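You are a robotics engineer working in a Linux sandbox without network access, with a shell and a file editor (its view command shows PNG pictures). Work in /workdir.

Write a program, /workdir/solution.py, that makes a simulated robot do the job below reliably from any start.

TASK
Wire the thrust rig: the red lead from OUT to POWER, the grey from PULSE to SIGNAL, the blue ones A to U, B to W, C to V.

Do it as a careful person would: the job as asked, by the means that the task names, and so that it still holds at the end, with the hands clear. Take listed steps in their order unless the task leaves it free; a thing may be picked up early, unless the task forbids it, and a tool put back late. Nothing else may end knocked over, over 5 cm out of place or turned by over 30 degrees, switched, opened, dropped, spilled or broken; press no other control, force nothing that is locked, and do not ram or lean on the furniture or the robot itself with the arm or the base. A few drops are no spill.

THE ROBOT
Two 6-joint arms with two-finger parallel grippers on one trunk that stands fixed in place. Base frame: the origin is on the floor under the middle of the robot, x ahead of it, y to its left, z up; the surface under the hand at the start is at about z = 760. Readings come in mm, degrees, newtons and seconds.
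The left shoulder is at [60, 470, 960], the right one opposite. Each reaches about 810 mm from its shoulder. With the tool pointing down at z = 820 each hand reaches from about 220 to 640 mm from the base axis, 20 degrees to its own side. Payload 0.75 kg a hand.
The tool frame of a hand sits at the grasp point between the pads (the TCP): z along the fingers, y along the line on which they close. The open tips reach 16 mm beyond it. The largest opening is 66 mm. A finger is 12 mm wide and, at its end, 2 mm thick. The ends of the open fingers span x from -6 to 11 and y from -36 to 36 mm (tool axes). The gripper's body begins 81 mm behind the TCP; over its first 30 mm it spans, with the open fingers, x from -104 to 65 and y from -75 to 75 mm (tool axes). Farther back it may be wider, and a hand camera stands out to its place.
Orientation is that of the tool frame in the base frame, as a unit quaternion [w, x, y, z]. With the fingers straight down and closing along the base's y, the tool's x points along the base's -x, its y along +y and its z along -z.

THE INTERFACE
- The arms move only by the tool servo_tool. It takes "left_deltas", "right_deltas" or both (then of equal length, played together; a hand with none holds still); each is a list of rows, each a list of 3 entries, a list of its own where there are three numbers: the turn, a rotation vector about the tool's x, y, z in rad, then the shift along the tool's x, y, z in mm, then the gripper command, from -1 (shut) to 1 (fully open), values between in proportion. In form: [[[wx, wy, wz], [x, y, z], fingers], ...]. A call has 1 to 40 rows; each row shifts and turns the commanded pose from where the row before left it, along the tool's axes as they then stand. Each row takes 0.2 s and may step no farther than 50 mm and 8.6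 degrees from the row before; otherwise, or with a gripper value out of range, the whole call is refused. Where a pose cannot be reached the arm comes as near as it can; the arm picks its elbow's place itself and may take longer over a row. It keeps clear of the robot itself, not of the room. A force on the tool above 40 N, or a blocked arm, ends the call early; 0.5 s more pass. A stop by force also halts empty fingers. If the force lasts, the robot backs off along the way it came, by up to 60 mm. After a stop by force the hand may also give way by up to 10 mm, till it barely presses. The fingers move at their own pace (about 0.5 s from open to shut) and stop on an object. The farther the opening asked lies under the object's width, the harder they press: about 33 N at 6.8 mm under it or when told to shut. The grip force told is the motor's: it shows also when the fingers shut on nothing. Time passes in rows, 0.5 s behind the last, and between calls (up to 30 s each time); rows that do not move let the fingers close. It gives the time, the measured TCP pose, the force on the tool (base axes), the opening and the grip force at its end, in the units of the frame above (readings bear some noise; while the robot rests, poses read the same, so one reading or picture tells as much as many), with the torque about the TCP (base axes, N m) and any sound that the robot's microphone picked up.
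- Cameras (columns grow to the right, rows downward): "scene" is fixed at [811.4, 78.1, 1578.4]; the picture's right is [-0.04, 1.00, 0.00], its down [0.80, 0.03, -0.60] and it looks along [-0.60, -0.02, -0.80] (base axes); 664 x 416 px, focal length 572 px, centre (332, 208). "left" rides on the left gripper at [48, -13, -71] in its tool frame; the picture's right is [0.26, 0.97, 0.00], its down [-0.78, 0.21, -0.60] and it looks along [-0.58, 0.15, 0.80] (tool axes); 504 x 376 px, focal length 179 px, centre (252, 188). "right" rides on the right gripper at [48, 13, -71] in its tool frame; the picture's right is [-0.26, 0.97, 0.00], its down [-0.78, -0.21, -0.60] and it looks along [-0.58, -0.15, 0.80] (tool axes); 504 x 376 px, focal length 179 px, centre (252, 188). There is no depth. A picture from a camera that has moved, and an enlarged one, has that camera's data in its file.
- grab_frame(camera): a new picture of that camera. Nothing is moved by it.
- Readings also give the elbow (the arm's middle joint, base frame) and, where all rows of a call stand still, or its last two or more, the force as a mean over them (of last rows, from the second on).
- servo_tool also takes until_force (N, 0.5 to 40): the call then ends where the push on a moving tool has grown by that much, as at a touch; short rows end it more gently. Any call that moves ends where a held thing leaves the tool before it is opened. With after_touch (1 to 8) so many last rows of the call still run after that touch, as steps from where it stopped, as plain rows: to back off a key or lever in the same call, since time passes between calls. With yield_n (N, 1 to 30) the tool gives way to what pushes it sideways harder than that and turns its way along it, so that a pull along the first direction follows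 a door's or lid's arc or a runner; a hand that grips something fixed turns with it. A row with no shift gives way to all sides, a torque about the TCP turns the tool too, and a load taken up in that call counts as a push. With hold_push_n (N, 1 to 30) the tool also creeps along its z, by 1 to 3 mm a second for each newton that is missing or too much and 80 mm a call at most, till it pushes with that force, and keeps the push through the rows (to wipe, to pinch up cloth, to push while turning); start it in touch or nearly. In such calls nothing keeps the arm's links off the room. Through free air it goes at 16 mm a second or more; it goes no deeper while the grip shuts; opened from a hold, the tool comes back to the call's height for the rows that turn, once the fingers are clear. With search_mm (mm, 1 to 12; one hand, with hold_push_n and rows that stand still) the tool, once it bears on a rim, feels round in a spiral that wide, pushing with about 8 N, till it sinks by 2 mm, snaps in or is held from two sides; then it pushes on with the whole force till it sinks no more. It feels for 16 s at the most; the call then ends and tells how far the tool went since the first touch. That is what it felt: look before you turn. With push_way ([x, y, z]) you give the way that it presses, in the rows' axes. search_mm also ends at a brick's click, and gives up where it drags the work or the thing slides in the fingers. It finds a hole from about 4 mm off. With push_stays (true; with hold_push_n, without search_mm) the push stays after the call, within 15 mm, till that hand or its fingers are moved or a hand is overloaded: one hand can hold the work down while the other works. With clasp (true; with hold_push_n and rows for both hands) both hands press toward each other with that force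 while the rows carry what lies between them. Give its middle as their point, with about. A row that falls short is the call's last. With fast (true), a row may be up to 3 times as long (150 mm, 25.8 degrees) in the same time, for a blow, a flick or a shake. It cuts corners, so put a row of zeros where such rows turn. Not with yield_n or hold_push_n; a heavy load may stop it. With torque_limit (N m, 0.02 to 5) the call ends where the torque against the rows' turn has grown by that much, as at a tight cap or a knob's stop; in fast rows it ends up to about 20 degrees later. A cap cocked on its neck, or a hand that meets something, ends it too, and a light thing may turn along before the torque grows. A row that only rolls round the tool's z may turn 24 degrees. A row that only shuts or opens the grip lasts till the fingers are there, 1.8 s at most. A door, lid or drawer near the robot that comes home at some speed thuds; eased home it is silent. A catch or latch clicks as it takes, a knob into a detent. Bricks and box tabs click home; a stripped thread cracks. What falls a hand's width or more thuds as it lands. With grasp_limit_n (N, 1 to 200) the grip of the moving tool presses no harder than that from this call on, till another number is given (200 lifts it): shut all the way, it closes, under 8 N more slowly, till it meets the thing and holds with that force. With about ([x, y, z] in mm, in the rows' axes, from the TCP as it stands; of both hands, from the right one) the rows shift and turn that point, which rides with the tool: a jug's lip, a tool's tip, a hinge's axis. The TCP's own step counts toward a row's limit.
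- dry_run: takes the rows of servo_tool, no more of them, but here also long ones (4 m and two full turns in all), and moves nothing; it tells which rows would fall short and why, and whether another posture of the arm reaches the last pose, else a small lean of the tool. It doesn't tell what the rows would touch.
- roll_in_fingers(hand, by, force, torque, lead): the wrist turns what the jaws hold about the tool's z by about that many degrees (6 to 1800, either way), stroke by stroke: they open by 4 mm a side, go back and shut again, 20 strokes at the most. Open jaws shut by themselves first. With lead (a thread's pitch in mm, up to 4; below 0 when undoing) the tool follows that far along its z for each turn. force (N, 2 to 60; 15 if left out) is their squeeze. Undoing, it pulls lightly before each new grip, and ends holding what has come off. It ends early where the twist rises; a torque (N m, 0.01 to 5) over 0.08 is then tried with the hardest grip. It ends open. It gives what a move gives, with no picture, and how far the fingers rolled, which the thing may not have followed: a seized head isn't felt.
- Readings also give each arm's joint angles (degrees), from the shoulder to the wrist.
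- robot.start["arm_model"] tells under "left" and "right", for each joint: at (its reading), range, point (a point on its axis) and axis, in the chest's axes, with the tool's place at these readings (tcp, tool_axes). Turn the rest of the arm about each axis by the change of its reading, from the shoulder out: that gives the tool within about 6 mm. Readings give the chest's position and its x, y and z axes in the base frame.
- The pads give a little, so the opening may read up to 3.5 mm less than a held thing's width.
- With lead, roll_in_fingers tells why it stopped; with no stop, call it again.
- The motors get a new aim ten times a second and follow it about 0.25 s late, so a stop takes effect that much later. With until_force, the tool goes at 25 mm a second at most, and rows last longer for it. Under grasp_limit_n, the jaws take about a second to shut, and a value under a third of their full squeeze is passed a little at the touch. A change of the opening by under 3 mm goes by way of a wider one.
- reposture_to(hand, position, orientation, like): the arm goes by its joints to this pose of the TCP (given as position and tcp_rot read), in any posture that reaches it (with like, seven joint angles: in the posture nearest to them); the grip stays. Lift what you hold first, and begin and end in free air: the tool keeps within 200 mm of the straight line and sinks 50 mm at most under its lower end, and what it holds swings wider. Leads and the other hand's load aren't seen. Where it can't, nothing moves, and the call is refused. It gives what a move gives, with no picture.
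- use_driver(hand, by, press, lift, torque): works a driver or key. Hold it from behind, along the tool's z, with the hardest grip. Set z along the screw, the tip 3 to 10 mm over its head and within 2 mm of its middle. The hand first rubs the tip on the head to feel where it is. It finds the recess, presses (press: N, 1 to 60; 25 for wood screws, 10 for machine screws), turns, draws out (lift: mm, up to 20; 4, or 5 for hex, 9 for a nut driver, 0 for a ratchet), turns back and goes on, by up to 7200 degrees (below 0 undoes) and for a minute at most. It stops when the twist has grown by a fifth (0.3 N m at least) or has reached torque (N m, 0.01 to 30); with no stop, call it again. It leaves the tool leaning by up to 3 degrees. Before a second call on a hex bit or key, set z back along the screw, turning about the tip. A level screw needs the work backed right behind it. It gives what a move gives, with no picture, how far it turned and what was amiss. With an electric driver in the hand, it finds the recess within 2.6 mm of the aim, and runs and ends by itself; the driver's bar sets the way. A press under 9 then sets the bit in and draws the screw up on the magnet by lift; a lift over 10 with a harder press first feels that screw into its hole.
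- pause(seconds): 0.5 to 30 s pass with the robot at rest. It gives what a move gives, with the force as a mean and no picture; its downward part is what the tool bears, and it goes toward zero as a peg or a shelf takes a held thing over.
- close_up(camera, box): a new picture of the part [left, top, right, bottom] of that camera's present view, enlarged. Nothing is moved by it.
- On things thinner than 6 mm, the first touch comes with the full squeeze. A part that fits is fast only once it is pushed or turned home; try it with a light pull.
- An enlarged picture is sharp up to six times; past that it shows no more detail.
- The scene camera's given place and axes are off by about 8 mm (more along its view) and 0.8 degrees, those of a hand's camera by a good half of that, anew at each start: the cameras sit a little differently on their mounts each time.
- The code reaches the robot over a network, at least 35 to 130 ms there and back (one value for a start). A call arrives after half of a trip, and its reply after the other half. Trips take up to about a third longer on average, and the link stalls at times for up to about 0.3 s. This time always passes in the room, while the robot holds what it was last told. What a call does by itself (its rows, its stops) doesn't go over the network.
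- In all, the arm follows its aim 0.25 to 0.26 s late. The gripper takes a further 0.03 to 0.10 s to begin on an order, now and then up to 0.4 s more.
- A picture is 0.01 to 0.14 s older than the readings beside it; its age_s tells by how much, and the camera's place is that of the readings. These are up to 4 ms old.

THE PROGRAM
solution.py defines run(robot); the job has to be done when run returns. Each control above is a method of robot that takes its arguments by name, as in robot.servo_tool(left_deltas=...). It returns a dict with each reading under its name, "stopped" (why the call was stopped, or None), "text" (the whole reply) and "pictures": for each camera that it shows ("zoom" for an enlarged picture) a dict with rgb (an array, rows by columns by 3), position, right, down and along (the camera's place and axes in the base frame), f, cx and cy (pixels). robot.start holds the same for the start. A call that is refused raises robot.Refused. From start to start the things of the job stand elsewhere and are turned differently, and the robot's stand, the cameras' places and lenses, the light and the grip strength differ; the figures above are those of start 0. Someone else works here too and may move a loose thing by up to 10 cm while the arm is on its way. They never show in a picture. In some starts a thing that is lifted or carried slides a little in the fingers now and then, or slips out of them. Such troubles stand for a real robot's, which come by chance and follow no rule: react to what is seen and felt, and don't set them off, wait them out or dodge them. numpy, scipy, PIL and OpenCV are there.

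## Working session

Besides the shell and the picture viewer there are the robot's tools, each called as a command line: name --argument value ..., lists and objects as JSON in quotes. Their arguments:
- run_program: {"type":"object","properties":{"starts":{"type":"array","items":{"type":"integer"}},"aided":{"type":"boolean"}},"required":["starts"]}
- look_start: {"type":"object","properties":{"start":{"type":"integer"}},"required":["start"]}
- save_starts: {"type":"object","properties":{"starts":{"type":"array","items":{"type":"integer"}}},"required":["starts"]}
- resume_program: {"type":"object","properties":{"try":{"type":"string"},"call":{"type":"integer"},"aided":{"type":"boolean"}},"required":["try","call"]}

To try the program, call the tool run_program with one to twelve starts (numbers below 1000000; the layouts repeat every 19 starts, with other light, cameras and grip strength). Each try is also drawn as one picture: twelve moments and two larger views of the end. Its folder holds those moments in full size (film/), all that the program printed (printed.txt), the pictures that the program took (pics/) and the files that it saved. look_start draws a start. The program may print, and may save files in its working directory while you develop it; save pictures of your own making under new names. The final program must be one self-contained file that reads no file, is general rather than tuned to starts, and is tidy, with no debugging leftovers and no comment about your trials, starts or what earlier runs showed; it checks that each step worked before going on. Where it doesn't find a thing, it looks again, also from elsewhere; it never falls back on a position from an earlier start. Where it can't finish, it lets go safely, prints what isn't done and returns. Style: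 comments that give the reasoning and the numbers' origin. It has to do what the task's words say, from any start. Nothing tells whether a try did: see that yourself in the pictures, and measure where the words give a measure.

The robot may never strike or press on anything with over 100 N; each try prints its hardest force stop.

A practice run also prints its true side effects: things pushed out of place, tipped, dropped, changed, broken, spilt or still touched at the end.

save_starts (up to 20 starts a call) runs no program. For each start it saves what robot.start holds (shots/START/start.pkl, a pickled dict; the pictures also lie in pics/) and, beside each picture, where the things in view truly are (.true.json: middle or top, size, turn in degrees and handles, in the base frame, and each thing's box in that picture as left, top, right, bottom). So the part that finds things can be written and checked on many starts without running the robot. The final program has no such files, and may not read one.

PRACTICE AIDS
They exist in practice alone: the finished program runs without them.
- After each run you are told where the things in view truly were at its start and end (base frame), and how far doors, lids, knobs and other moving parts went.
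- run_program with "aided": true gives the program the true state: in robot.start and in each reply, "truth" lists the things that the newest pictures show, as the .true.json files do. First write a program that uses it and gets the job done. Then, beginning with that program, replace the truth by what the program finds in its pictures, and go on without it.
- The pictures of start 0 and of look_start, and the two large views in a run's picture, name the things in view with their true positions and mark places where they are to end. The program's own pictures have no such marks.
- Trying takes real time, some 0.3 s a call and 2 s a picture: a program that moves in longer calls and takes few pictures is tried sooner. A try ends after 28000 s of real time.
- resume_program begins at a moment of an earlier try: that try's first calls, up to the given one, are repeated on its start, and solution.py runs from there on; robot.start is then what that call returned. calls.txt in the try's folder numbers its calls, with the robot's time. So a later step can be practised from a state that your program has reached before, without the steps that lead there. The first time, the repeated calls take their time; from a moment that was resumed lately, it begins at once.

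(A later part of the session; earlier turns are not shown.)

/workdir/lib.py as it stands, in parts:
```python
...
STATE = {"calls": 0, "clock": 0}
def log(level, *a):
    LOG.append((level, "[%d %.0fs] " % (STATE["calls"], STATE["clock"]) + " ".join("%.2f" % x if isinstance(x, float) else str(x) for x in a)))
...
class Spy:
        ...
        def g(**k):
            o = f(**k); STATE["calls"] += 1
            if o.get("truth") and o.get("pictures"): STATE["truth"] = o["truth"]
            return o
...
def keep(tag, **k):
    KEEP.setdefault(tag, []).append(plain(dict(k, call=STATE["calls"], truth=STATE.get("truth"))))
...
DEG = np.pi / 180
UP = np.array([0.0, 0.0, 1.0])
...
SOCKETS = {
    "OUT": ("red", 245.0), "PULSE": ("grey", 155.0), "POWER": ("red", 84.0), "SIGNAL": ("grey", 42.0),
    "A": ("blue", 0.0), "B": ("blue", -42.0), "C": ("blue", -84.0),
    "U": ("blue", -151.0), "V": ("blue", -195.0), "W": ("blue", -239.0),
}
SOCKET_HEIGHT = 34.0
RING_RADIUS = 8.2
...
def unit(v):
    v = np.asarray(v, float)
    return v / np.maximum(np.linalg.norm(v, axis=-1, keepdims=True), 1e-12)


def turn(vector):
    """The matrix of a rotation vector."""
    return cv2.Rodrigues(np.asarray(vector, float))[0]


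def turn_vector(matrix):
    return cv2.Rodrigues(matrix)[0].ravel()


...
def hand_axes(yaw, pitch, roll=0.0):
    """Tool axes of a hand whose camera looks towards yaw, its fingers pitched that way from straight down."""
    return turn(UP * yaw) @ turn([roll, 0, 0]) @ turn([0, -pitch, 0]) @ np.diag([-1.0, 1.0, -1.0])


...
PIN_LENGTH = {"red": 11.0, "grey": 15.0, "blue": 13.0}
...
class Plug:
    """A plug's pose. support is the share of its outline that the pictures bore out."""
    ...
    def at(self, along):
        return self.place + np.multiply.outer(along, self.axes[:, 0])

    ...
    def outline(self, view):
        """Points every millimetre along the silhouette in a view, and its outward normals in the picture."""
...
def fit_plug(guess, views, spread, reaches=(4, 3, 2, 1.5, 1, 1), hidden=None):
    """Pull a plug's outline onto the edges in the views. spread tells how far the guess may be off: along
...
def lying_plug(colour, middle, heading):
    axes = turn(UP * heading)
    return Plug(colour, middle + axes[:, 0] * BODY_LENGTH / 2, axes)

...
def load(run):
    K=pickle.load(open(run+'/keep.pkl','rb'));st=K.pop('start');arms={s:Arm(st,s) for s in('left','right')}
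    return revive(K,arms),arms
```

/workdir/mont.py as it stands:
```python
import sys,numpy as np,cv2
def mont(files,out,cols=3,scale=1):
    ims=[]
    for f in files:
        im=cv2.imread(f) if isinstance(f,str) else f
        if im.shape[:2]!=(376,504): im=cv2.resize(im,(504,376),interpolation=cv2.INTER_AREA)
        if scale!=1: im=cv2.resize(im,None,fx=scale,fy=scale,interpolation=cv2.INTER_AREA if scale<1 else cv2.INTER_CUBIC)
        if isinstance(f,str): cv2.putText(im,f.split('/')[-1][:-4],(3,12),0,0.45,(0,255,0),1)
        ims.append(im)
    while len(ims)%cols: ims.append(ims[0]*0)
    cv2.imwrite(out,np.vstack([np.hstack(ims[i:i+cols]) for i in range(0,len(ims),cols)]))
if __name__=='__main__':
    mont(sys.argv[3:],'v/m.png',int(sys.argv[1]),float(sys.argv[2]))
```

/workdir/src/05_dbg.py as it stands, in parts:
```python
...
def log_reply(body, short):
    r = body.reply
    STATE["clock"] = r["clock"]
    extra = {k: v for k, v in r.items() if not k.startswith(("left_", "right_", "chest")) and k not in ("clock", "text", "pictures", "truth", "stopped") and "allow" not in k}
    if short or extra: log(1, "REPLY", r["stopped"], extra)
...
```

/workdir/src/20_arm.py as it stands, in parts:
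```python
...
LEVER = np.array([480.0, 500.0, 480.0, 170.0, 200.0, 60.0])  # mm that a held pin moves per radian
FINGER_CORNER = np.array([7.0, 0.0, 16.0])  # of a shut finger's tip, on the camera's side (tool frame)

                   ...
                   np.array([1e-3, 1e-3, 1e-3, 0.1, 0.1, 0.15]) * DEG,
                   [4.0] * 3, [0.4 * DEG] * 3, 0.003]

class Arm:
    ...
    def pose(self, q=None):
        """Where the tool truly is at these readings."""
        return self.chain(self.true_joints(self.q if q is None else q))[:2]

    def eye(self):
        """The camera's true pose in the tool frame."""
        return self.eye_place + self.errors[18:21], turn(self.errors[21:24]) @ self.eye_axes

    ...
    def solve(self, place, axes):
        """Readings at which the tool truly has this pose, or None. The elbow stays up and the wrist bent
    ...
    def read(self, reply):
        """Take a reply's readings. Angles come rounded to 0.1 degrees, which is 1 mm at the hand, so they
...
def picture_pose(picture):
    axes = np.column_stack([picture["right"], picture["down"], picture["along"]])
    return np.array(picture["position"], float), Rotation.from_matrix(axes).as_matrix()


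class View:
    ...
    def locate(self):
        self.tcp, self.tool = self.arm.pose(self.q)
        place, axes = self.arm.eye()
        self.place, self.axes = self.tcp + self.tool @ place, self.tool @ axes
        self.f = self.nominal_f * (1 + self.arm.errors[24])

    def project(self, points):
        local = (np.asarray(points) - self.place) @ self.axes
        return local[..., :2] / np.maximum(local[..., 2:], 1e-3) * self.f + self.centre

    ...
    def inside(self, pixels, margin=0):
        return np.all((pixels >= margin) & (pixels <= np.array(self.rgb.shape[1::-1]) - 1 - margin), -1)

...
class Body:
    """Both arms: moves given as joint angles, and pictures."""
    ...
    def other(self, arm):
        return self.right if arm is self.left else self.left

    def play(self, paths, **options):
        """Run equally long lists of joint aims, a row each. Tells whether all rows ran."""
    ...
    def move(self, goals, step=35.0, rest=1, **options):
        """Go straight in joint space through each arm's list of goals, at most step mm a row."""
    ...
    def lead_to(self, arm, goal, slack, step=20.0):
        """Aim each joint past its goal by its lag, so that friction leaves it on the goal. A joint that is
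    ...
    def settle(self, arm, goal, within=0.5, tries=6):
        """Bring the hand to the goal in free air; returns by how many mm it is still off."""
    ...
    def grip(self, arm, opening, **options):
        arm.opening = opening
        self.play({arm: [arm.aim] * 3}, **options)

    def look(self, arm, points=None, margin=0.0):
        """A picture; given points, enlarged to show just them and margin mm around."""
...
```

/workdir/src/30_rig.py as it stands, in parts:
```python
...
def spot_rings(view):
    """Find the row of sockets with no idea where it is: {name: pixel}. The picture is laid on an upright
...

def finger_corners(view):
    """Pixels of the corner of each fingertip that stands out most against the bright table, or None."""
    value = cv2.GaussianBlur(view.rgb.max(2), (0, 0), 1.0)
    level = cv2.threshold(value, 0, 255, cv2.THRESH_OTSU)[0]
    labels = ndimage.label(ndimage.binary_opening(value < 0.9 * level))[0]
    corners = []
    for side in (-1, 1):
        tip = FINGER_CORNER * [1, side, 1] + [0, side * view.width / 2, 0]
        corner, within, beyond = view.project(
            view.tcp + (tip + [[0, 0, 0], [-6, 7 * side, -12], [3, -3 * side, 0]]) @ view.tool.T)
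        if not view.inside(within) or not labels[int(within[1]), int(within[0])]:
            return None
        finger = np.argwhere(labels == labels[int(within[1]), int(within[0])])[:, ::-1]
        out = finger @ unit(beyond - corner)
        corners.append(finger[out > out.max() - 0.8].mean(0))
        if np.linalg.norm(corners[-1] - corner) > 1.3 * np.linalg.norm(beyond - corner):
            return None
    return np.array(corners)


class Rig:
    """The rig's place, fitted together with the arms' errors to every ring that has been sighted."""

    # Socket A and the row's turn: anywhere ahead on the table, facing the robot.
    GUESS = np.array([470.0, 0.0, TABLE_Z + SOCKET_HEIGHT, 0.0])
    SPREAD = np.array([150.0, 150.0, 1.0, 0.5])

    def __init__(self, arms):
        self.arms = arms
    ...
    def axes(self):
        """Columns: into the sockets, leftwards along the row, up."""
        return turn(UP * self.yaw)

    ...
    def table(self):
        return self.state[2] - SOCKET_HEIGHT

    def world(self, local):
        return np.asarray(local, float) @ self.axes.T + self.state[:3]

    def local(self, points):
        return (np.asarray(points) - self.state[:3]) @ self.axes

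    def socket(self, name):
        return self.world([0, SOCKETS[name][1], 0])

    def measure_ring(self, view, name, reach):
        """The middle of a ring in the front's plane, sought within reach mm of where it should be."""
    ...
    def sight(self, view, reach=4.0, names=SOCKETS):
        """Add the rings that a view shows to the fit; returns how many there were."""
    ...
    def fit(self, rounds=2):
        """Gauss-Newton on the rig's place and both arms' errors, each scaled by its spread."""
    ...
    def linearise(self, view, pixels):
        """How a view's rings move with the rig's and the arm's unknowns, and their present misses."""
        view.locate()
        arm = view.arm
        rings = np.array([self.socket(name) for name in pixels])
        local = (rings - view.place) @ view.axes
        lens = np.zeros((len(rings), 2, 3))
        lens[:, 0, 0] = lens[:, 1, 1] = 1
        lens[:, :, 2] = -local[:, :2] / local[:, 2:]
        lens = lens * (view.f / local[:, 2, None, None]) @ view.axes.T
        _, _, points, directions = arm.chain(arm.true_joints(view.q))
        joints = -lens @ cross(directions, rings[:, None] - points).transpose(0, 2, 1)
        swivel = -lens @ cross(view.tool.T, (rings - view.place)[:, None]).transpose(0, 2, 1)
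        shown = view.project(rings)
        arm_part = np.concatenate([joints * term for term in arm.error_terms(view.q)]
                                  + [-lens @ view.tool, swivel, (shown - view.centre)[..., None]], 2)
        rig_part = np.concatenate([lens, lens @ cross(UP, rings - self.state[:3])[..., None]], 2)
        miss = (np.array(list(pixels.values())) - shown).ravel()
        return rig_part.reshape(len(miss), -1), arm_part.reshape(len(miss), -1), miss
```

```bash
cd /workdir; python3 - <<'EOF'
s=open('src/30_rig.py').read()
s=s.replace('[-6, 7 * side, -12]','[-4, 4 * side, -8]')
s=s.replace('''    corners = []
    for side in (-1, 1):
        tip = FINGER_CORNER * [1, side, 1] + [0, side * view.width / 2, 0]
        corner, within, beyond = view.project(
            view.tcp + (tip + [[0, 0, 0], [-4, 4 * side, -8], [3, -3 * side, 0]]) @ view.tool.T)
        if not view.inside(within) or not labels[int(within[1]), int(within[0])]:
            return None
''','''    corners = {}
    for side in (-1, 1):
        corner, within, beyond = view.project(
            view.fingertip(side) + np.array([[0, 0, 0], [-4, 4 * side, -8], [3, -2 * side, 0]]) @ view.tool.T)
        if not view.inside(within) or not labels[int(within[1]), int(within[0])]:
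            continue
''').replace('''        corners.append(finger[out > out.max() - 0.8].mean(0))
        if np.linalg.norm(corners[-1] - corner) > 1.3 * np.linalg.norm(beyond - corner):
            return None
    return np.array(corners)''','''        found = finger[out > out.max() - 0.8].mean(0)
        if np.linalg.norm(found - corner) < np.linalg.norm(beyond - corner):
            corners[side] = found
    return corners''').replace('''"""Pixels of the corner of each fingertip that stands out most against the bright table, or None."""''','''"""{side: pixel} of the fingertips' corners, which stand out dark against the table."""''')
s=s.replace('''        rings = np.array([self.socket(name) for name in pixels])
''','''        rings = np.array([self.socket(name) if name in SOCKETS else view.fingertip(name) for name in pixels])
''').replace('''        miss = (np.array(list(pixels.values())) - shown).ravel()
''','''        rides_along = [name not in SOCKETS for name in pixels]
        rig_part[rides_along], arm_part[rides_along, :, :18] = 0, 0
        miss = (np.array(list(pixels.values())) - shown).ravel()
''')
open('src/30_rig.py','w').write(s)
s=open('src/20_arm.py').read()
s=s.replace('[7.0, 0.0, 16.0]','[9.3, 0.0, 16.5]').replace('[4.0] * 3','[5.0] * 3').replace('0.4 * DEG] * 3, 0.003','0.4 * DEG] * 3, 0.001')
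s=s.replace('''    def project(self''','''    def fingertip(self, side):
        return self.tcp + self.tool @ (FINGER_CORNER + [0, side * self.width / 2, 0])

    def project(self''')
open('src/20_arm.py','w').write(s)
EOF
python3 build.py exp/surv.py; python3 - <<'EOF'
from lib import *
from scipy.optimize import least_squares
for r in ('007_start7','007_start0','008_start3','008_start6','008_start8','008_start13','008_start14'):
    K,arms=load('runs/'+r)
    rig=Rig((arms['left'],arms['right']));st={'7':(470,-10),'0':(420,40)}.get(r[9:]) 
    if st:
        rig.state[:2]=st
        for e in K['first']: e['v'].locate();px=spot_rings(e['v']);rig.sightings+=[(e['v'],px,1.)]*bool(px)
        rig.fit(8)
        for i,e in enumerate(K['cal'][::2]): e['v'].locate();rig.sight(e['v'],16)
    else:
        rig.state=K['end'][0]['rig']
        for a in arms: arms[a].errors=K['end'][0]['errors'][a]
    rig.sightings=[]
    for e in K['cal']:
        v=e['v'];v.locate();f={n:rig.measure_ring(v,n,3) for n in SOCKETS};px={n:v.project(m) for n,m in f.items() if m is not None}
        if px:rig.sightings.append((v,px,.15))
    rig.fit(4)
    for sd in arms:
        O=[]
        for e in K['fing']:
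            v=e['v'];v.locate()
            if v.side==sd and v.f>200 and v.width>20:
                c=finger_corners(v)
                if len(c)==2:O.append((v,np.array(list(c.values()))))
        if not O:print(r,sd,'none');continue
        f=lambda x:np.concatenate([((v.project(v.tcp+np.array([[x[0],s*(v.width/2)+x[1],x[2]] for s in(-1,1)])@v.tool.T)-c)*95/v.f).ravel() for v,c in O])
        x=least_squares(f,[7,0,16]);i=4+25*(sd=='right');print(r,sd,len(O),x.x,np.std(x.fun).round(2),arms[sd].errors[:6]/DEG,arms[sd].errors[7:12]/DEG,arms[sd].errors[15:18]/DEG,rig.state[:3])
EOF
```

```text
007_start7 left 2 [ 9.86 -0.02 15.92] 0.04 [-1.5  -0.2  -0.28  1.03  0.37  0.92] [ 0.01 -0.01  0.12 -0.01  0.03] [-0.01 -0.02  0.  ] [479.19  -2.   797.42]
007_start7 right none
007_start0 left 3 [ 9.61 -0.77 16.01] 0.09 [ 0.14  0.26 -0.09 -1.46 -0.49  0.5 ] [-0.04 -0.    0.04  0.1   0.01] [ 0.01 -0.03  0.  ] [423.5   41.76 795.42]
007_start0 right none
008_start3 left 1 [ 8.79 -1.02 15.98] 0.09 [-0.12 -0.38  0.2  -0.18 -0.44  1.53] [ 0.02  0.03 -0.06 -0.03  0.01] [0.07 0.01 0.03] [471.09  -8.66 795.52]
008_start3 right none
008_start6 left none
008_start6 right none
008_start8 left 1 [ 9.63 -0.34 15.88] 0.03 [-0.66  0.26 -0.1   1.33  0.4   0.58] [-0.   -0.01 -0.08 -0.02  0.  ] [-0.01 -0.01  0.01] [469.17  -9.54 793.74]
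008_start8 right none
008_start13 left none
008_start13 right none
008_start14 left 1 [ 8.04  0.9  16.85] 0.05 [ 0.54  0.49 -0.63 -0.29 -0.26 -0.38] [-0.01 -0.01  0.18  0.17 -0.01] [ 0.01 -0.02 -0.05] [520.04 -11.95 794.46]
008_start14 right none
```

```bash
cd /workdir; python3 - <<'EOF'
from lib import *
from mont import mont
ims=[]
for r in ('008_start3','008_start6','008_start13'):
    K,arms=load('runs/'+r)
    for e in K['fing']:
        v=e['v'];im=v.rgb[...,::-1].copy()
        value = cv2.GaussianBlur(v.rgb.max(2), (0, 0), 1.0);level = cv2.threshold(value, 0, 255, cv2.THRESH_OTSU)[0];im[value<.9*level,2]=120
        for side in(-1,1):
            for p in v.project(v.fingertip(side) + np.array([[0, 0, 0], [-4, 4 * side, -8], [3, -2 * side, 0]]) @ v.tool.T):cv2.circle(im,tuple(p.astype(int)),4,(0,255,0),-1)
        for p in finger_corners(v).values():cv2.circle(im,tuple(p.astype(int)),8,(255,0,0),2)
        ims.append(im)
mont(ims,'v/m.png',4,0.5)
EOF
```

```text
(no output)
```

View /workdir/v/m.png

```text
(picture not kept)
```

```bash
cd /workdir; python3 - <<'EOF'
s=open('src/30_rig.py').read()
a=s.index('def finger_corners');b=s.index('class Rig:')
s=s[:a]+'''def finger_corners(view):
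    """{side: pixel} of the fingertips' corners, which stand out dark against the table."""
    value = cv2.GaussianBlur(view.rgb.max(2), (0, 0), 1.0)
    grid = np.stack(np.meshgrid(*map(np.arange, value.shape[::-1])), -1)
    corners = {}
    for side in (-1, 1):
        corner, within, beyond = view.project(
            view.fingertip(side) + np.array([[0, 0, 0], [-4, 4 * side, -8], [3, -2 * side, 0]]) @ view.tool.T)
        size = np.linalg.norm(beyond - corner)
        near = np.linalg.norm(grid - corner, axis=2) < 2 * size
        if not view.inside(within) or not near.any():
            continue
        level = (float(value[int(within[1]), int(within[0])]) + np.percentile(value[near], 70)) / 2
        finger = grid[ndimage.binary_opening(near & (value < level))]
        if 0.05 < len(finger) / near.sum() < 0.45:
            out = finger @ unit(beyond - corner)
            found = finger[out > out.max() - 0.8].mean(0)
            if np.linalg.norm(found - corner) < size:
                corners[side] = found
    return corners


'''+s[b:]
open('src/30_rig.py','w').write(s)
s=open('src/20_arm.py').read()
s=s.replace('[9.3, 0.0, 16.5]','[9.4, 0.0, 16.0]')
open('src/20_arm.py','w').write(s)
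s=open('src/10_head.py').read()
s=s.replace('SOCKET_HEIGHT = 34.0','SOCKET_HEIGHT = 35.0')
open('src/10_head.py','w').write(s)
EOF
cat > exp/common.py <<'EOF'
def gaze(arm,T,az,el,d,roll=0,tilt=17):
    R=hand_axes(az*DEG,(90-el-tilt)*DEG);dirn=turn(UP*az*DEG)@[np.cos(el*DEG),0,-np.sin(el*DEG)]
    R=turn(dirn*roll*DEG)@R
    return arm.solve(T-dirn*d-R@arm.eye()[0],R)
def calib(body,rig):
    body.move({a:a.solve([300,a.sign*170,930],hand_axes(-a.sign*10*DEG,45*DEG)) for a in body.arms},rest=2)
    for a in body.arms:
        v=body.look(a);px=spot_rings(v);log(0,a.side,list(px))
        if px: rig.sightings.append((v,px,1.0))
    rig.fit(8);log(0,rig.state)
    for a in body.arms:
        body.move({body.other(a):park(body.other(a))})
        for n,(y,az,el,d,roll) in enumerate(((130,0,35,230,0),(190,35,35,210,0),(200,-5,35,150,25),(150,-50,40,200,-10),(0,-40,35,230,10),(20,-15,50,190,-20),(60,0,30,160,0),(150,40,40,200,-10))):
            T=rig.world([0,a.sign*y,0]);q=gaze(a,T,a.sign*az,el,d,a.sign*roll)
            if q is None:log(0,'unreach',a.side,n);continue
            body.move({a:q},rest=2);c=a.pose()[0]+a.pose()[1]@a.eye()[0]
            S=np.array([rig.socket(s) for s in SOCKETS]);S=S[(unit(S-c)@rig.axes[:,0]>.4)&(unit(S-c)@unit(T-c)>.8)]
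            v=body.look(a,S,16);m=rig.sight(v,16 if n<4 else 8);log(1,a.side,n,len(S),m,v.f,rig.state,rig.misses[-1]*200)
        body.move({a:gaze(a,rig.world([-90,a.sign*340,-35]),-a.sign*20,65,220,0,23)})
        for w in(40,66):
            body.grip(a,w);tcp,tool=a.pose();v=body.look(a,[tcp+tool@[6,s*w/2,14] for s in(-1,1)],10);c=finger_corners(v)
            log(0,'fingers',[(c[k]-v.project(v.fingertip(k)))*95/v.f for k in c])
            if c:rig.sightings.append((v,c,0.7));rig.fit()
    log(0,rig.state,np.array(rig.misses)*200)
park=lambda a:a.solve([250,a.sign*400,980],hand_axes(0,10*DEG))
def things():
    t=STATE['truth'];return t if isinstance(t,list) else t['things']
EOF
cat exp/common.py > exp/e1.py; cat >> exp/e1.py <<'EOF'
def run(robot):
    body=Body(robot);rig=Rig(body.arms);calib(body,rig);L,Rr=body.arms
    for col,sock,near in(('red','OUT',[389,199,766]),('red','POWER',[400,200,766]),('grey','PULSE',[343,198,766])):
        a=L;o=Rr;body.move({o:park(o)})
        body.move({a:gaze(a,np.array(near,float),0,75,260)});body.grip(a,66);v=body.look(a);keep('top',v=v)
        c=min((np.array(t['centre']) for t in things() if t['name']==col+' rig plug' and t['centre'][2]<785),key=lambda c:np.linalg.norm(c-near))
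        vs=[]
        for az in(-10,70):
            body.move({a:gaze(a,c,az,65,170)},rest=2);vs.append(body.look(a,c,35))
        p=max((fit_plug(lying_plug(col,c-6*np.array([np.cos(h),np.sin(h),0]),h),vs,[5,5,3,8,8,20],(6,5,4,3,2,1.5,1,1)) for h in np.arange(0,360,30)*DEG),key=lambda p:p.support)
        log(0,col,c,p.middle,p.heading/DEG,p.axes[2,:2]/DEG,p.support);keep('plug',vs=vs,p=p)
        th=22*DEG;R=hand_axes(p.heading,th);g=p.at(-13);g[2]=rig.table+4.5;tcp=g-R@[3,0,16]
        a.opening=26;body.move({a:a.solve(tcp+UP*60,R)});body.lead_to(a,a.solve(tcp+UP*18,R),.3)
        log(0,'settle',body.settle(a,a.solve(tcp+UP*15,R),.8));keep('pre',v=body.look(a,p.middle,25),p=p)
        log(0,'settle',body.settle(a,a.solve(tcp,R),.8,3),a.force)
        body.grip(a,0);log(0,'width',a.width,body.reply['left_grip_force'])
        t0,R0=a.pose();hp,hR=R0.T@(p.place-t0),R0.T@p.axes;log(0,'inhand',hp,hR[:,0]);hp[1]=0;hR=hand_axes(0,th).T
        body.move({a:a.solve(tcp+UP*85,R)})
        def goal(x,z=0):
            R=rig.axes@hR.T;return a.solve(rig.socket(sock)+rig.axes@[x,0,z]-R@hp,R)
        pin=PIN_LENGTH[col]
        body.move({a:[goal(-pin-20,45)]},20);body.lead_to(a,goal(-pin-12,3),.3)
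        log(0,'settle',body.settle(a,goal(-pin-6)),a.width)
        S=rig.socket(sock);vs=[]
        for az,el,d in((62,45,270),(62,22,270)):
            q=gaze(o,S,az,el,d)
            if q is None:log(0,'no obs');continue
            body.move({o:q},rest=2);vs.append(body.look(o,[S,S-rig.axes[:,0]*50],14))
        t0,R0=a.pose();g=Plug(col,t0+R0@hp,R0@hR);own=body.look(a,g.middle,28)
        f=fit_plug(g,vs,[3,3,3,3,8,8]);log(0,'held',rig.local(g.tip),rig.local(f.tip),turn_vector(rig.axes.T@f.axes)/DEG,f.support,[None if m is None else rig.local(m) for m in (rig.measure_ring(v,sock,4) for v in vs)])
        keep('held',vs=vs+[own],g=g,f=f)
        hp,hR=R0.T@(f.place-t0),R0.T@f.axes
        log(0,'settle',body.settle(a,goal(-pin-3),.4))
        x=-pin-3;aim0=a.aim.copy();q0=goal(x)
        lag=a.lag[(goal(0)>q0).astype(int),range(6)]
        for i in range(16):
            x+=2.5;ok=body.play({a:[goal(x)+lag]*3});t0,R0=a.pose();log(0,'push',x,rig.local(t0+R0@hp),a.force,a.width)
            if not ok or a.force[0]<-30:break
        keep('in',v=body.look(o,[S,S-rig.axes[:,0]*40],14))
        body.play({a:[a.q+a.lag.mean(0)]*2});body.grip(a,24)
        t0,R0=a.pose();body.lead_to(a,a.solve(t0+UP*25,R0),.3);body.move({a:a.solve(t0+UP*100,R0)})
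        keep('in',v=body.look(o,[S,S-rig.axes[:,0]*40],14));keep('in',v=body.look(o,[S,S-rig.axes[:,0]*150],70))
EOF
python3 build.py exp/e1.py; cat > viz.py <<'EOF'
from lib import *
from mont import mont
import glob
def last(s): return sorted(glob.glob(f'runs/*_start{s}'))[-1]
def draw(v,*plugs,text=None):
    im=v.rgb[...,::-1].copy()
    for p,c in zip(plugs,itertools.cycle([(0,255,0),(0,255,255),(255,0,255)])):
        if p is None:continue
        for u in v.project(p.outline(v)[0]):
            if v.inside(u):cv2.circle(im,tuple((u*8).round().astype(int)),8,c,-1,cv2.LINE_AA,3)
        if v.inside(v.project(p.tip)):cv2.circle(im,tuple(v.project(p.tip).round().astype(int)),3,c,1)
    if text:cv2.putText(im,str(text),(4,20),0,.7,(0,255,0),2)
    return im
EOF
```

```text
(no output)
```

run_program --starts '[7]' --aided true

```text
start 7: the program ran to its end; ended at 247 s after 205 calls; force stops 2, the hardest at 40 N; side effects: none; picture: runs/009_start7/film.png
truly, at the start (base frame, mm): red rig lead middle [440.0, 114.0, 762.0]; red rig plug middle [389.0, 199.0, 766.0], turned 133.0 degrees; red rig plug middle [423.0, 220.0, 766.0], turned 113.0 degrees; grey rig lead middle [273.0, 118.0, 762.0]; grey rig plug middle [309.0, 219.0, 766.0], turned -56.0 degrees; grey rig plug middle [343.0, 198.0, 766.0], turned -20.0 degrees; blue rig lead middle [363.0, -65.0, 763.0]; blue rig plug middle [357.0, 39.0, 766.0], turned 112.0 degrees; blue rig plug middle [389.0, 15.0, 766.0], turned 20.0 degrees; blue rig lead middle [360.0, -152.0, 763.0]; blue rig plug middle [306.0, -59.0, 766.0], turned 106.0 degrees; blue rig plug middle [345.0, -55.0, 766.0], turned 91.0 degrees; blue rig lead middle [310.0, -284.0, 762.0]; blue rig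 plug middle [307.0, -178.0, 766.0], turned 64.0 degrees; blue rig plug middle [346.0, -185.0, 766.0], turned 69.0 degrees; sponge middle [625.0, -25.0, 769.0]
truly, at the end (base frame, mm): red rig lead middle [403.0, 119.0, 775.0]; red rig plug middle [456.0, 43.0, 789.0], turned 143.0 degrees; red rig plug middle [456.0, 72.0, 795.0], turned -10.0 degrees; grey rig lead middle [326.0, 116.0, 765.0]; grey rig plug middle [329.0, 234.0, 766.0], turned -8.0 degrees; grey rig plug middle [446.0, 152.0, 767.0], turned -155.0 degrees; blue rig lead middle [363.0, -65.0, 763.0]; blue rig plug middle [357.0, 39.0, 766.0], turned 112.0 degrees; blue rig plug middle [389.0, 15.0, 766.0], turned 20.0 degrees; blue rig lead middle [360.0, -152.0, 763.0]; blue rig plug middle [306.0, -59.0, 766.0], turned 106.0 degrees; blue rig plug middle [345.0, -55.0, 766.0], turned 91.0 degrees; blue rig lead middle [310.0, -284.0, 762.0]; blue rig plug middle [307.0, -178.0, 766.0], turned 64.0 degrees; blue rig plug middle [346.0, -185.0, 766.0], turned 69.0 degrees; transmitter bind button middle [674.0, 107.0, 802.0], slid to -0.0 (shut 0.0, open 2.0)
truly, parts that move: fourth motor turns from 0 (shut) to 360 (open) degrees: 0 at the start, 0 to 0 on the way, 0 at the end; transmitter bind button slides from 0 (shut) to 2 (open) mm: -0 at the start, -0 to -0 on the way, -0 at the end
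```

```bash
cd /workdir; grep -E "^0|REPLY" $(ls -d runs/*_start7 | tail -1)/log.txt | cut -c3-220; python3 - <<'EOF'
from viz import *
K,arms=load(last(7));ims=[]
for i in (0,-1):
    e=K['held'][i];ims+=[draw(K['pre'][i]['v'],K['pre'][i]['p'])]+[draw(v,e['f']) for v in e['vs']]
ims+=[draw(e['v']) for e in K['in']][:3]+[draw(e['v']) for e in K['in']][4:]
mont(ims,'v/m.png',4,.75)
EOF
```

```text
[2 3s] left ['A', 'B', 'C', 'SIGNAL', 'POWER', 'U', 'V', 'PULSE', 'OUT']
[3 3s] right ['A', 'B', 'C', 'SIGNAL', 'POWER', 'U', 'V', 'W', 'PULSE', 'OUT']
[3 3s] [474.56  -1.56 794.97   0.02]
[23 32s] fingers [array([ 0.39, -0.4 ]), array([ 0.19, -0.34])]
[25 33s] fingers [array([0.12, 0.09]), array([ 0.19, -0.05])]
[45 62s] fingers [array([-0.39,  0.98]), array([-0.47,  1.05])]
[47 63s] fingers [array([-0.22,  0.13]), array([-0.24,  0.37])]
[47 63s] [471.62  -9.48 796.06   0.  ] [0.27 0.37 0.08 0.09 0.12 0.08 0.08 0.06 0.2  0.09 0.1  0.13 0.12 0.08 0.05 0.14 0.09 0.24 0.08 0.1  0.21 0.31]
[55 74s] red [389. 199. 766.] [392.47 195.38 767.21] 120.93 [-2.5  -6.49] 0.94
[63 84s] settle 0.47
[67 88s] settle 1.13 [ 5.4 -4.3 -6.5]
[68 89s] width 11.80 33.00
[68 89s] inhand [-8.24 -0.42 20.36] [-0.91 -0.    0.42]
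[77 102s] settle 0.52 11.80
[77 102s] no obs
[77 102s] no obs
[78 102s] held [ -6.14 244.71   0.4 ] [ -6.14 244.71   0.4 ] [-0.16  0.12  0.04] 0.00 []
[84 109s] settle 0.73
[85 110s] push -11.50 [-13.88 245.59  -1.3 ] [-10.06   7.15   2.6 ] 11.80
[86 111s] push -9.00 [-10.7  245.41  -1.26] [-10.26   7.27   2.31] 11.80
[87 112s] push -6.50 [ -8.62 245.58  -1.08] [-10.76   7.17   2.37] 11.80
[88 113s] push -4.00 [ -6.88 244.8   -0.87] [-12.63   7.48   3.38] 11.80
[89 114s] push -1.50 [ -4.8  244.87  -0.92] [-15.55   8.21   5.16] 11.80
[90 116s] push 1.00 [ -3.78 245.    -0.92] [-18.21   9.08   6.52] 11.80
[91 117s] push 3.50 [ -2.98 244.8   -1.09] [-20.91  10.3    8.51] 11.80
[92 118s] REPLY None {'heard': 'snap'}
[92 118s] push 6.00 [  0.93 244.88  -0.83] [-19.27   9.5    7.47] 11.80
[93 119s] push 8.50 [  1.02 244.9   -0.88] [-23.07  10.73   9.67] 11.80
[94 120s] push 11.00 [  1.24 245.02  -1.38] [-30.53  13.5   14.34] 11.80
[109 135s] red [433. 229. 766.] [430.98 226.7  766.77] 53.32 [-0.43  4.37] 0.80
[113 140s] settle 0.68
[117 143s] settle 1.37 [ 5.9 -3.8  2. ]
[118 144s] width 12.60 33.00
[118 144s] inhand [-8.7   0.43 20.18] [-0.92  0.    0.38]
[119 146s] REPLY None {'heard': 'pop'}
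[127 156s] settle 0.31 12.00
[132 163s] held [-5.69 83.13 -0.17] [-7.37 81.67 -2.81] [ 0.72  3.74 -1.69] 0.44 [array([ 0.  , 83.36,  0.19]), array([-0.  , 86.04, -0.79])]
[138 169s] settle 0.90
[139 170s] push -11.50 [-12.4   84.4   -0.39] [-8.9  11.55  1.69] 12.00
[140 172s] push -9.00 [-10.15  83.71   1.02] [-10.37  13.58   2.11] 12.00
[141 173s] push -6.50 [-8.1  83.4   0.43] [-11.09  14.13   2.02] 12.00
[142 174s] push -4.00 [-7.71 83.08  0.59] [-12.37  13.91   2.93] 12.00
[143 175s] push -1.50 [-7.14 82.65  0.36] [-17.65  17.94   6.41] 12.00
[144 176s] push 1.00 [-6.89 82.33  0.38] [-20.49  19.76   7.27] 12.00
[145 178s] push 3.50 [-6.78 82.17  0.45] [-23.56  20.75   8.21] 12.00
[146 179s] push 6.00 [-6.96 81.42  0.8 ] [-27.02  23.12  10.71] 12.00
[147 180s] REPLY stopped in row 3 (left hand): the force on the tool passed its limit at 40 N (the readings are from after the stop); the commanded pose is now the measured one {'stops so far': '1, the hardest at 40 N'
[147 180s] push 8.50 [-5.14 82.34  0.68] [-29.84  24.93  11.89] 12.00
[149 181s] REPLY None {'stops so far': '1, the hardest at 40 N'}
[150 182s] REPLY None {'stops so far': '1, the hardest at 40 N'}
[151 183s] REPLY None {'stops so far': '1, the hardest at 40 N'}
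[152 185s] REPLY None {'stops so far': '1, the hardest at 40 N'}
[155 191s] REPLY None {'stops so far': '1, the hardest at 40 N'}
[156 192s] REPLY None {'stops so far': '1, the hardest at 40 N'}
[157 194s] REPLY None {'stops so far': '1, the hardest at 40 N'}
[159 196s] REPLY None {'stops so far': '1, the hardest at 40 N'}
[161 200s] REPLY None {'stops so far': '1, the hardest at 40 N'}
[162 200s] grey [344. 199. 766.] [341.59 193.42 766.61] 61.16 [-0.35  0.15] 0.93
[163 201s] REPLY None {'stops so far': '1, the hardest at 40 N'}
[164 203s] REPLY None {'stops so far': '1, the hardest at 40 N'}
[165 204s] REPLY None {'stops so far': '1, the hardest at 40 N'}
[166 205s] REPLY None {'stops so far': '1, the hardest at 40 N'}
[167 206s] REPLY None {'stops so far': '1, the hardest at 40 N'}
[167 206s] settle 0.61
[169 207s] REPLY None {'stops so far': '1, the hardest at 40 N'}
[169 207s] settle 0.53 [ 0.7 -3.2  4.9]
[170 208s] REPLY None {'stops so far': '1, the hardest at 40 N'}
[170 208s] width 11.80 33.10
[170 208s] inhand [-9.34 -0.46 19.94] [-0.92 -0.    0.38]
[171 209s] REPLY None {'stops so far': '1, the hardest at 40 N'}
[172 212s] REPLY None {'stops so far': '1, the hardest at 40 N'}
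[173 213s] REPLY None {'stops so far': '1, the hardest at 40 N'}
[174 214s] REPLY None {'stops so far': '1, the hardest at 40 N'}
[175 215s] REPLY None {'stops so far': '1, the hardest at 40 N'}
[176 216s] REPLY None {'stops so far': '1, the hardest at 40 N'}
[177 217s] REPLY None {'stops so far': '1, the hardest at 40 N'}
[178 218s] REPLY None {'stops so far': '1, the hardest at 40 N'}
[179 219s] REPLY None {'stops so far': '1, the hardest at 40 N'}
[179 219s] settle 1.39 11.80
[180 223s] REPLY None {'stops so far': '1, the hardest at 40 N'}
[181 223s] no obs
[182 223s] held [ -6.73 154.22   0.82] [ -7.01 154.55   2.14] [ 0.74 -2.41  0.85] 0.54 [array([  0.  , 154.7 ,   0.19])]
[183 224s] REPLY None {'stops so far': '1, the hardest at 40 N'}
[184 226s] REPLY None {'stops so far': '1, the hardest at 40 N'}
[185 227s] REPLY None {'stops so far': '1, the hardest at 40 N'}
[186 228s] REPLY None {'stops so far': '1, the hardest at 40 N'}
[187 229s] REPLY None {'stops so far': '1, the hardest at 40 N'}
[188 230s] REPLY None {'stops so far': '1, the hardest at 40 N'}
[188 230s] settle 2.28
[189 232s] REPLY None {'stops so far': '1, the hardest at 40 N'}
[189 232s] push -15.50 [-17.15 155.69  -0.93] [-10.2    9.8    2.54] 11.80
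[190 233s] REPLY None {'stops so far': '1, the hardest at 40 N'}
[190 233s] push -13.00 [-13.92 154.93  -1.12] [-10.46   9.91   1.72] 11.80
[191 234s] REPLY None {'stops so far': '1, the hardest at 40 N'}
[191 234s] push -10.50 [-13.47 154.63  -1.86] [-12.26  10.37   2.58] 11.80
[192 235s] REPLY None {'stops so far': '1, the hardest at 40 N'}
[192 235s] push -8.00 [-13.3  153.75  -2.45] [-16.11  12.51   4.04] 11.80
[193 236s] REPLY None {'stops so far': '1, the hardest at 40 N'}
[193 236s] push -5.50 [-13.37 152.95  -3.42] [-18.63  12.89   4.03] 11.80
[194 237s] REPLY None {'stops so far': '1, the hardest at 40 N'}
[194 237s] push -3.00 [-13.14 152.44  -4.07] [-21.28  13.76   4.69] 11.80
[195 239s] REPLY None {'stops so far': '1, the hardest at 40 N'}
[195 239s] push -0.50 [-13.02 151.73  -5.13] [-24.37  14.19   5.63] 11.80
[196 240s] REPLY None {'stops so far': '1, the hardest at 40 N'}
[196 240s] push 2.00 [-13.2  150.88  -6.93] [-26.56  15.08   5.5 ] 11.80
[197 241s] REPLY None {'stops so far': '1, the hardest at 40 N'}
[197 241s] push 4.50 [-13.06 149.66  -7.74] [-28.94  15.15   5.88] 11.80
[198 242s] REPLY None {'stops so far': '1, the hardest at 40 N'}
[198 242s] push 7.00 [-12.7  148.58  -8.95] [-32.84  16.7    7.33] 11.80
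[200 243s] REPLY None {'stops so far': '1, the hardest at 40 N'}
[201 245s] REPLY None {'stops so far': '1, the hardest at 40 N'}
[202 246s] REPLY None {'stops so far': '1, the hardest at 40 N'}
[203 247s] REPLY stopped in row 3 (left hand): the force on the tool passed its limit at 40 N (the readings are from after the stop) (hand on the other arm); the commanded pose is now the measured one {'stops so far': 
[205 247s] real 337.83 cpu 4.93
```

View /workdir/v/m.png

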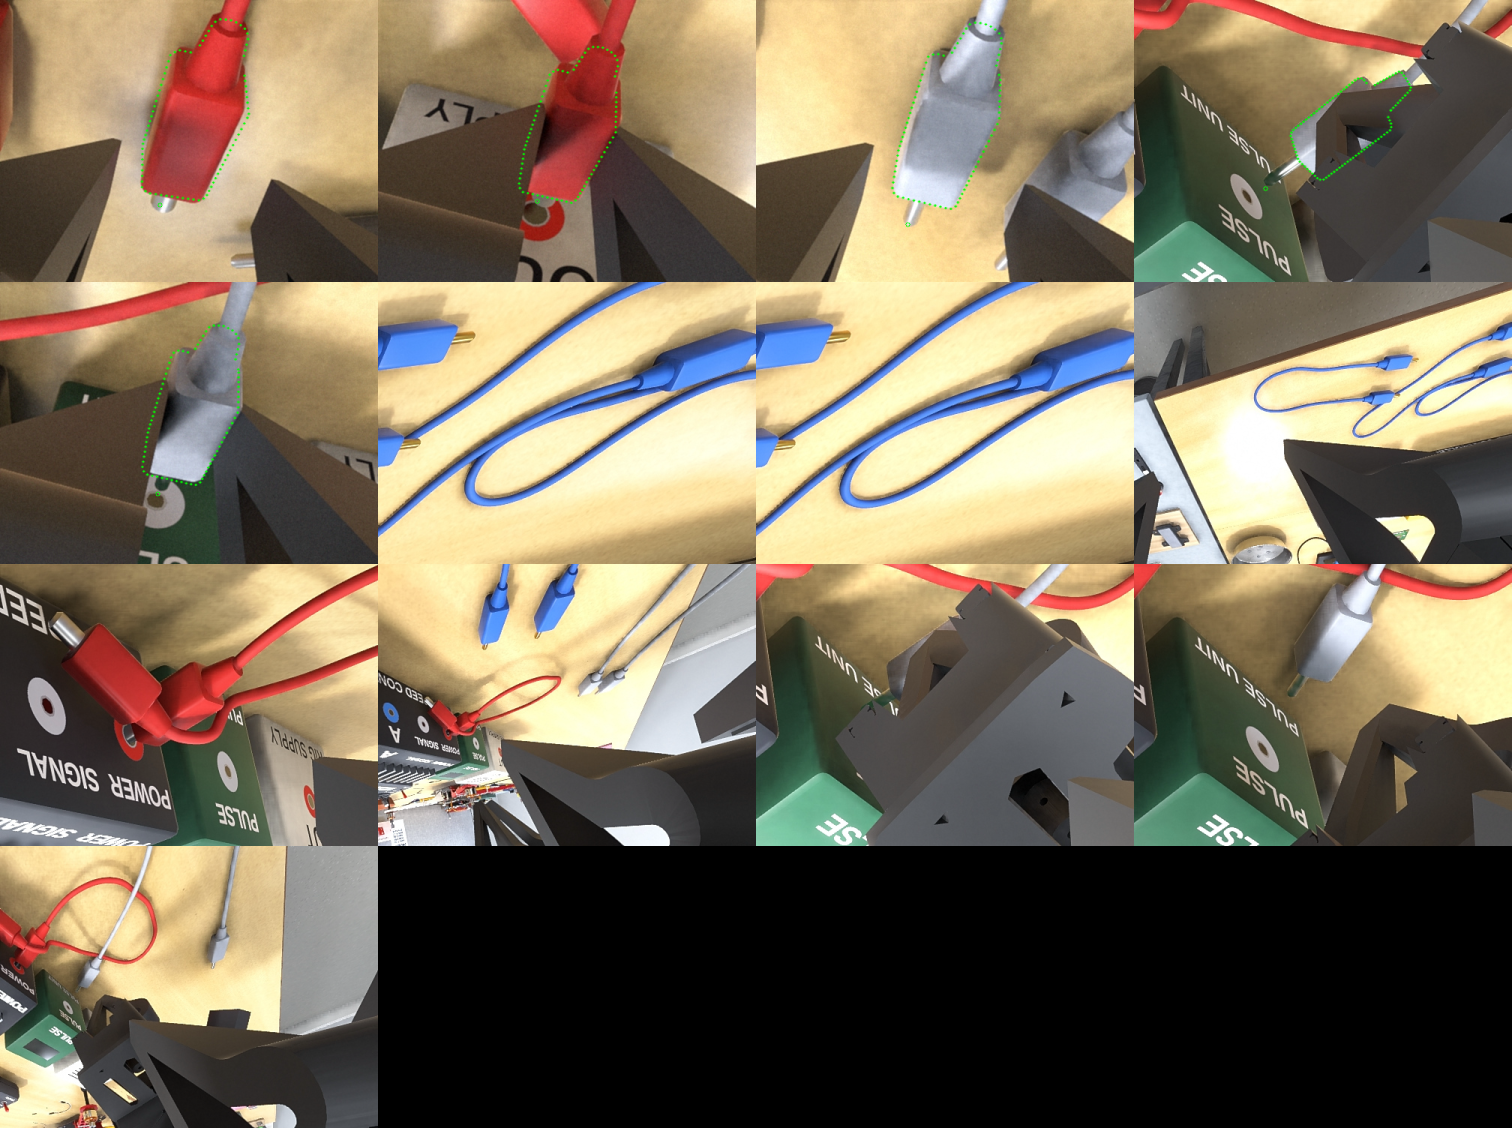

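```bash
cd /workdir; tail -qn1 runs/008*/log.txt | awk '{printf "%s\n",$0}'; echo; stat -c '%y %n' runs/008*/log.txt runs/007*/log.txt | cut -c12-19,36-
sed -i 's/"truth", "stopped")/"truth", "stopped", "stops so far")/' src/05_dbg.py
cat > exp/e2.py <<'EOF'
def run(robot):
    body=Body(robot);a=body.right;sc=robot.start['pictures']['scene'];c,ax=picture_pose(sc)
    body.move({body.left:body.left.solve([450,450,1100],hand_axes(0,0.3))})
    P=np.array([250,-30,1020.]);az=np.arctan2(*(P-c)[1::-1])
    for yaw,w in((az-np.pi/2,13),(az,26)):
        a.opening=w;body.move({a:a.solve(P,hand_axes(yaw,0))},rest=3)
        t,R=a.pose()
        for zc,h in((-25,42),(-100,100)):
            l=(t+R@[-10*(h>50),0,zc]-c)@ax;u=l[:2]/l[2]*sc['f']+[sc['cx'],sc['cy']]
            p=robot.close_up(camera='scene',box=[int(u[0]-1.6*h),max(0,int(u[1]-h)),int(u[0]+1.6*h),int(u[1]+h)])['pictures']['zoom']
            keep('s',p=dict(p),t=t,R=R)
EOF
python3 build.py exp/e2.py; python3 - <<'EOF'
import pickle,numpy as np
np.set_printoptions(precision=2,suppress=True,linewidth=200)
L=pickle.load(open('runs/006_start7/L.pkl','rb'))
for i,j in((2,3),(2,4),(3,4),(1,4)):
    J=L[j][0];dF=(L[j][2]-L[i][2])[:3];de=L[j][1]-L[i][1];print(-J[:3].T@dF/de)
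EOF
```

```text
0 [6 9s] real 18.15 cpu 0.460 [53 65s] real 137.75 cpu 1.630 [53 66s] real 138.51 cpu 1.690 [55 72s] real 141.22 cpu 1.810 [55 72s] real 137.80 cpu 1.900 [55 74s] real 153.25 cpu 1.80

15:10:43 runs/008_start10/log.txt
15:12:43 runs/008_start13/log.txt
15:12:43 runs/008_start14/log.txt
15:13:41 runs/008_start3/log.txt
15:13:34 runs/008_start6/log.txt
15:12:58 runs/008_start8/log.txt
15:03:42 runs/007_start0/log.txt
15:03:41 runs/007_start14/log.txt
15:03:53 runs/007_start7/log.txt
[240.13 160.58 519.96  53.04 166.87  -0.1 ]
[156.63 303.72 366.91  63.06 159.14   0.01]
[118.63 505.34 258.14  79.91 146.63   0.  ]
[149.09 226.81 388.81  62.79 196.18   0.02]
```

run_program --starts '[1]' --aided true

```text
start 1: the program ran to its end; ended at 10 s after 7 calls; force stops 0; side effects: none; picture: runs/010_start1/film.png
truly, at the start (base frame, mm): red rig lead middle [453.0, 235.0, 762.0]; red rig plug middle [429.0, 325.0, 766.0], turned 127.0 degrees; red rig plug middle [466.0, 340.0, 766.0], turned 64.0 degrees; grey rig lead middle [351.0, 248.0, 762.0]; grey rig plug middle [327.0, 351.0, 766.0], turned 77.0 degrees; grey rig plug middle [367.0, 353.0, 766.0], turned 104.0 degrees; blue rig lead middle [369.0, -82.0, 762.0]; blue rig plug middle [342.0, 20.0, 766.0], turned 78.0 degrees; blue rig plug middle [382.0, 23.0, 766.0], turned 106.0 degrees; blue rig lead middle [436.0, -269.0, 762.0]; blue rig plug middle [398.0, -171.0, 766.0], turned 84.0 degrees; blue rig plug middle [438.0, -164.0, 766.0], turned 112.0 degrees; blue rig lead middle [310.0, -231.0, 762.0]; blue rig plug middle [297.0, -127.0, 766.0], turned 71.0 degrees; blue rig plug middle [337.0, -129.0, 766.0], turned 99.0 degrees
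truly, at the end (base frame, mm): red rig lead middle [453.0, 235.0, 762.0]; red rig plug middle [429.0, 325.0, 766.0], turned 127.0 degrees; red rig plug middle [466.0, 340.0, 766.0], turned 64.0 degrees; grey rig lead middle [351.0, 248.0, 762.0]; grey rig plug middle [327.0, 351.0, 766.0], turned 77.0 degrees; grey rig plug middle [367.0, 353.0, 766.0], turned 104.0 degrees; blue rig lead middle [369.0, -82.0, 762.0]; blue rig plug middle [342.0, 20.0, 766.0], turned 78.0 degrees; blue rig plug middle [382.0, 23.0, 766.0], turned 106.0 degrees; blue rig lead middle [436.0, -269.0, 762.0]; blue rig plug middle [398.0, -171.0, 766.0], turned 84.0 degrees; blue rig plug middle [438.0, -164.0, 766.0], turned 112.0 degrees; blue rig lead middle [310.0, -231.0, 762.0]; blue rig plug middle [297.0, -127.0, 766.0], turned 71.0 degrees; blue rig plug middle [337.0, -129.0, 766.0], turned 99.0 degrees; fourth propeller nut middle [605.0, 378.0, 869.0], turned -90.0 degrees
```

```bash
cd /workdir; python3 - <<'EOF'
from viz import *
K,arms=load(last(1));ims=[]
for i,e in enumerate(K['s']):
    p=e['p'];c,ax=picture_pose(p);big=i%2;s=2 if big else 5;W=(280 if big else 112);z0=-230 if big else -80
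    u,z=np.meshgrid(np.arange(W*s)/s-W/2,np.arange(520)/s+z0)
    P=np.stack([u,0*u,z] if i<2 else [0*u,u,z],-1)@e['R'].T+e['t'];l=(P-c)@ax
    im=cv2.remap(p['rgb'],(l[...,:2]/l[...,2:]*p['f']+[p['cx'],p['cy']]).astype(np.float32),None,1)[...,::-1]
    im=(255*(im/255.)**.55).astype(np.uint8).copy();g=20 if big else 10
    for k in range(-240,141,g):
        x=int((k+W/2)*s);y=int((k-z0)*s)
        if 0<=x<im.shape[1]:im[::3,x]=(0,200,0);cv2.putText(im,str(k),(x-10,10),0,.35,(0,0,255),1)
        if 0<=y<520:im[y,::3]=(0,200,0);cv2.putText(im,str(k),(0,y+3),0,.35,(0,0,255),1)
    ims.append(im)
cv2.imwrite('v/m.png',np.vstack([np.hstack(ims[:2]),np.hstack(ims[2:])]))
EOF
```

```text
(no output)
```

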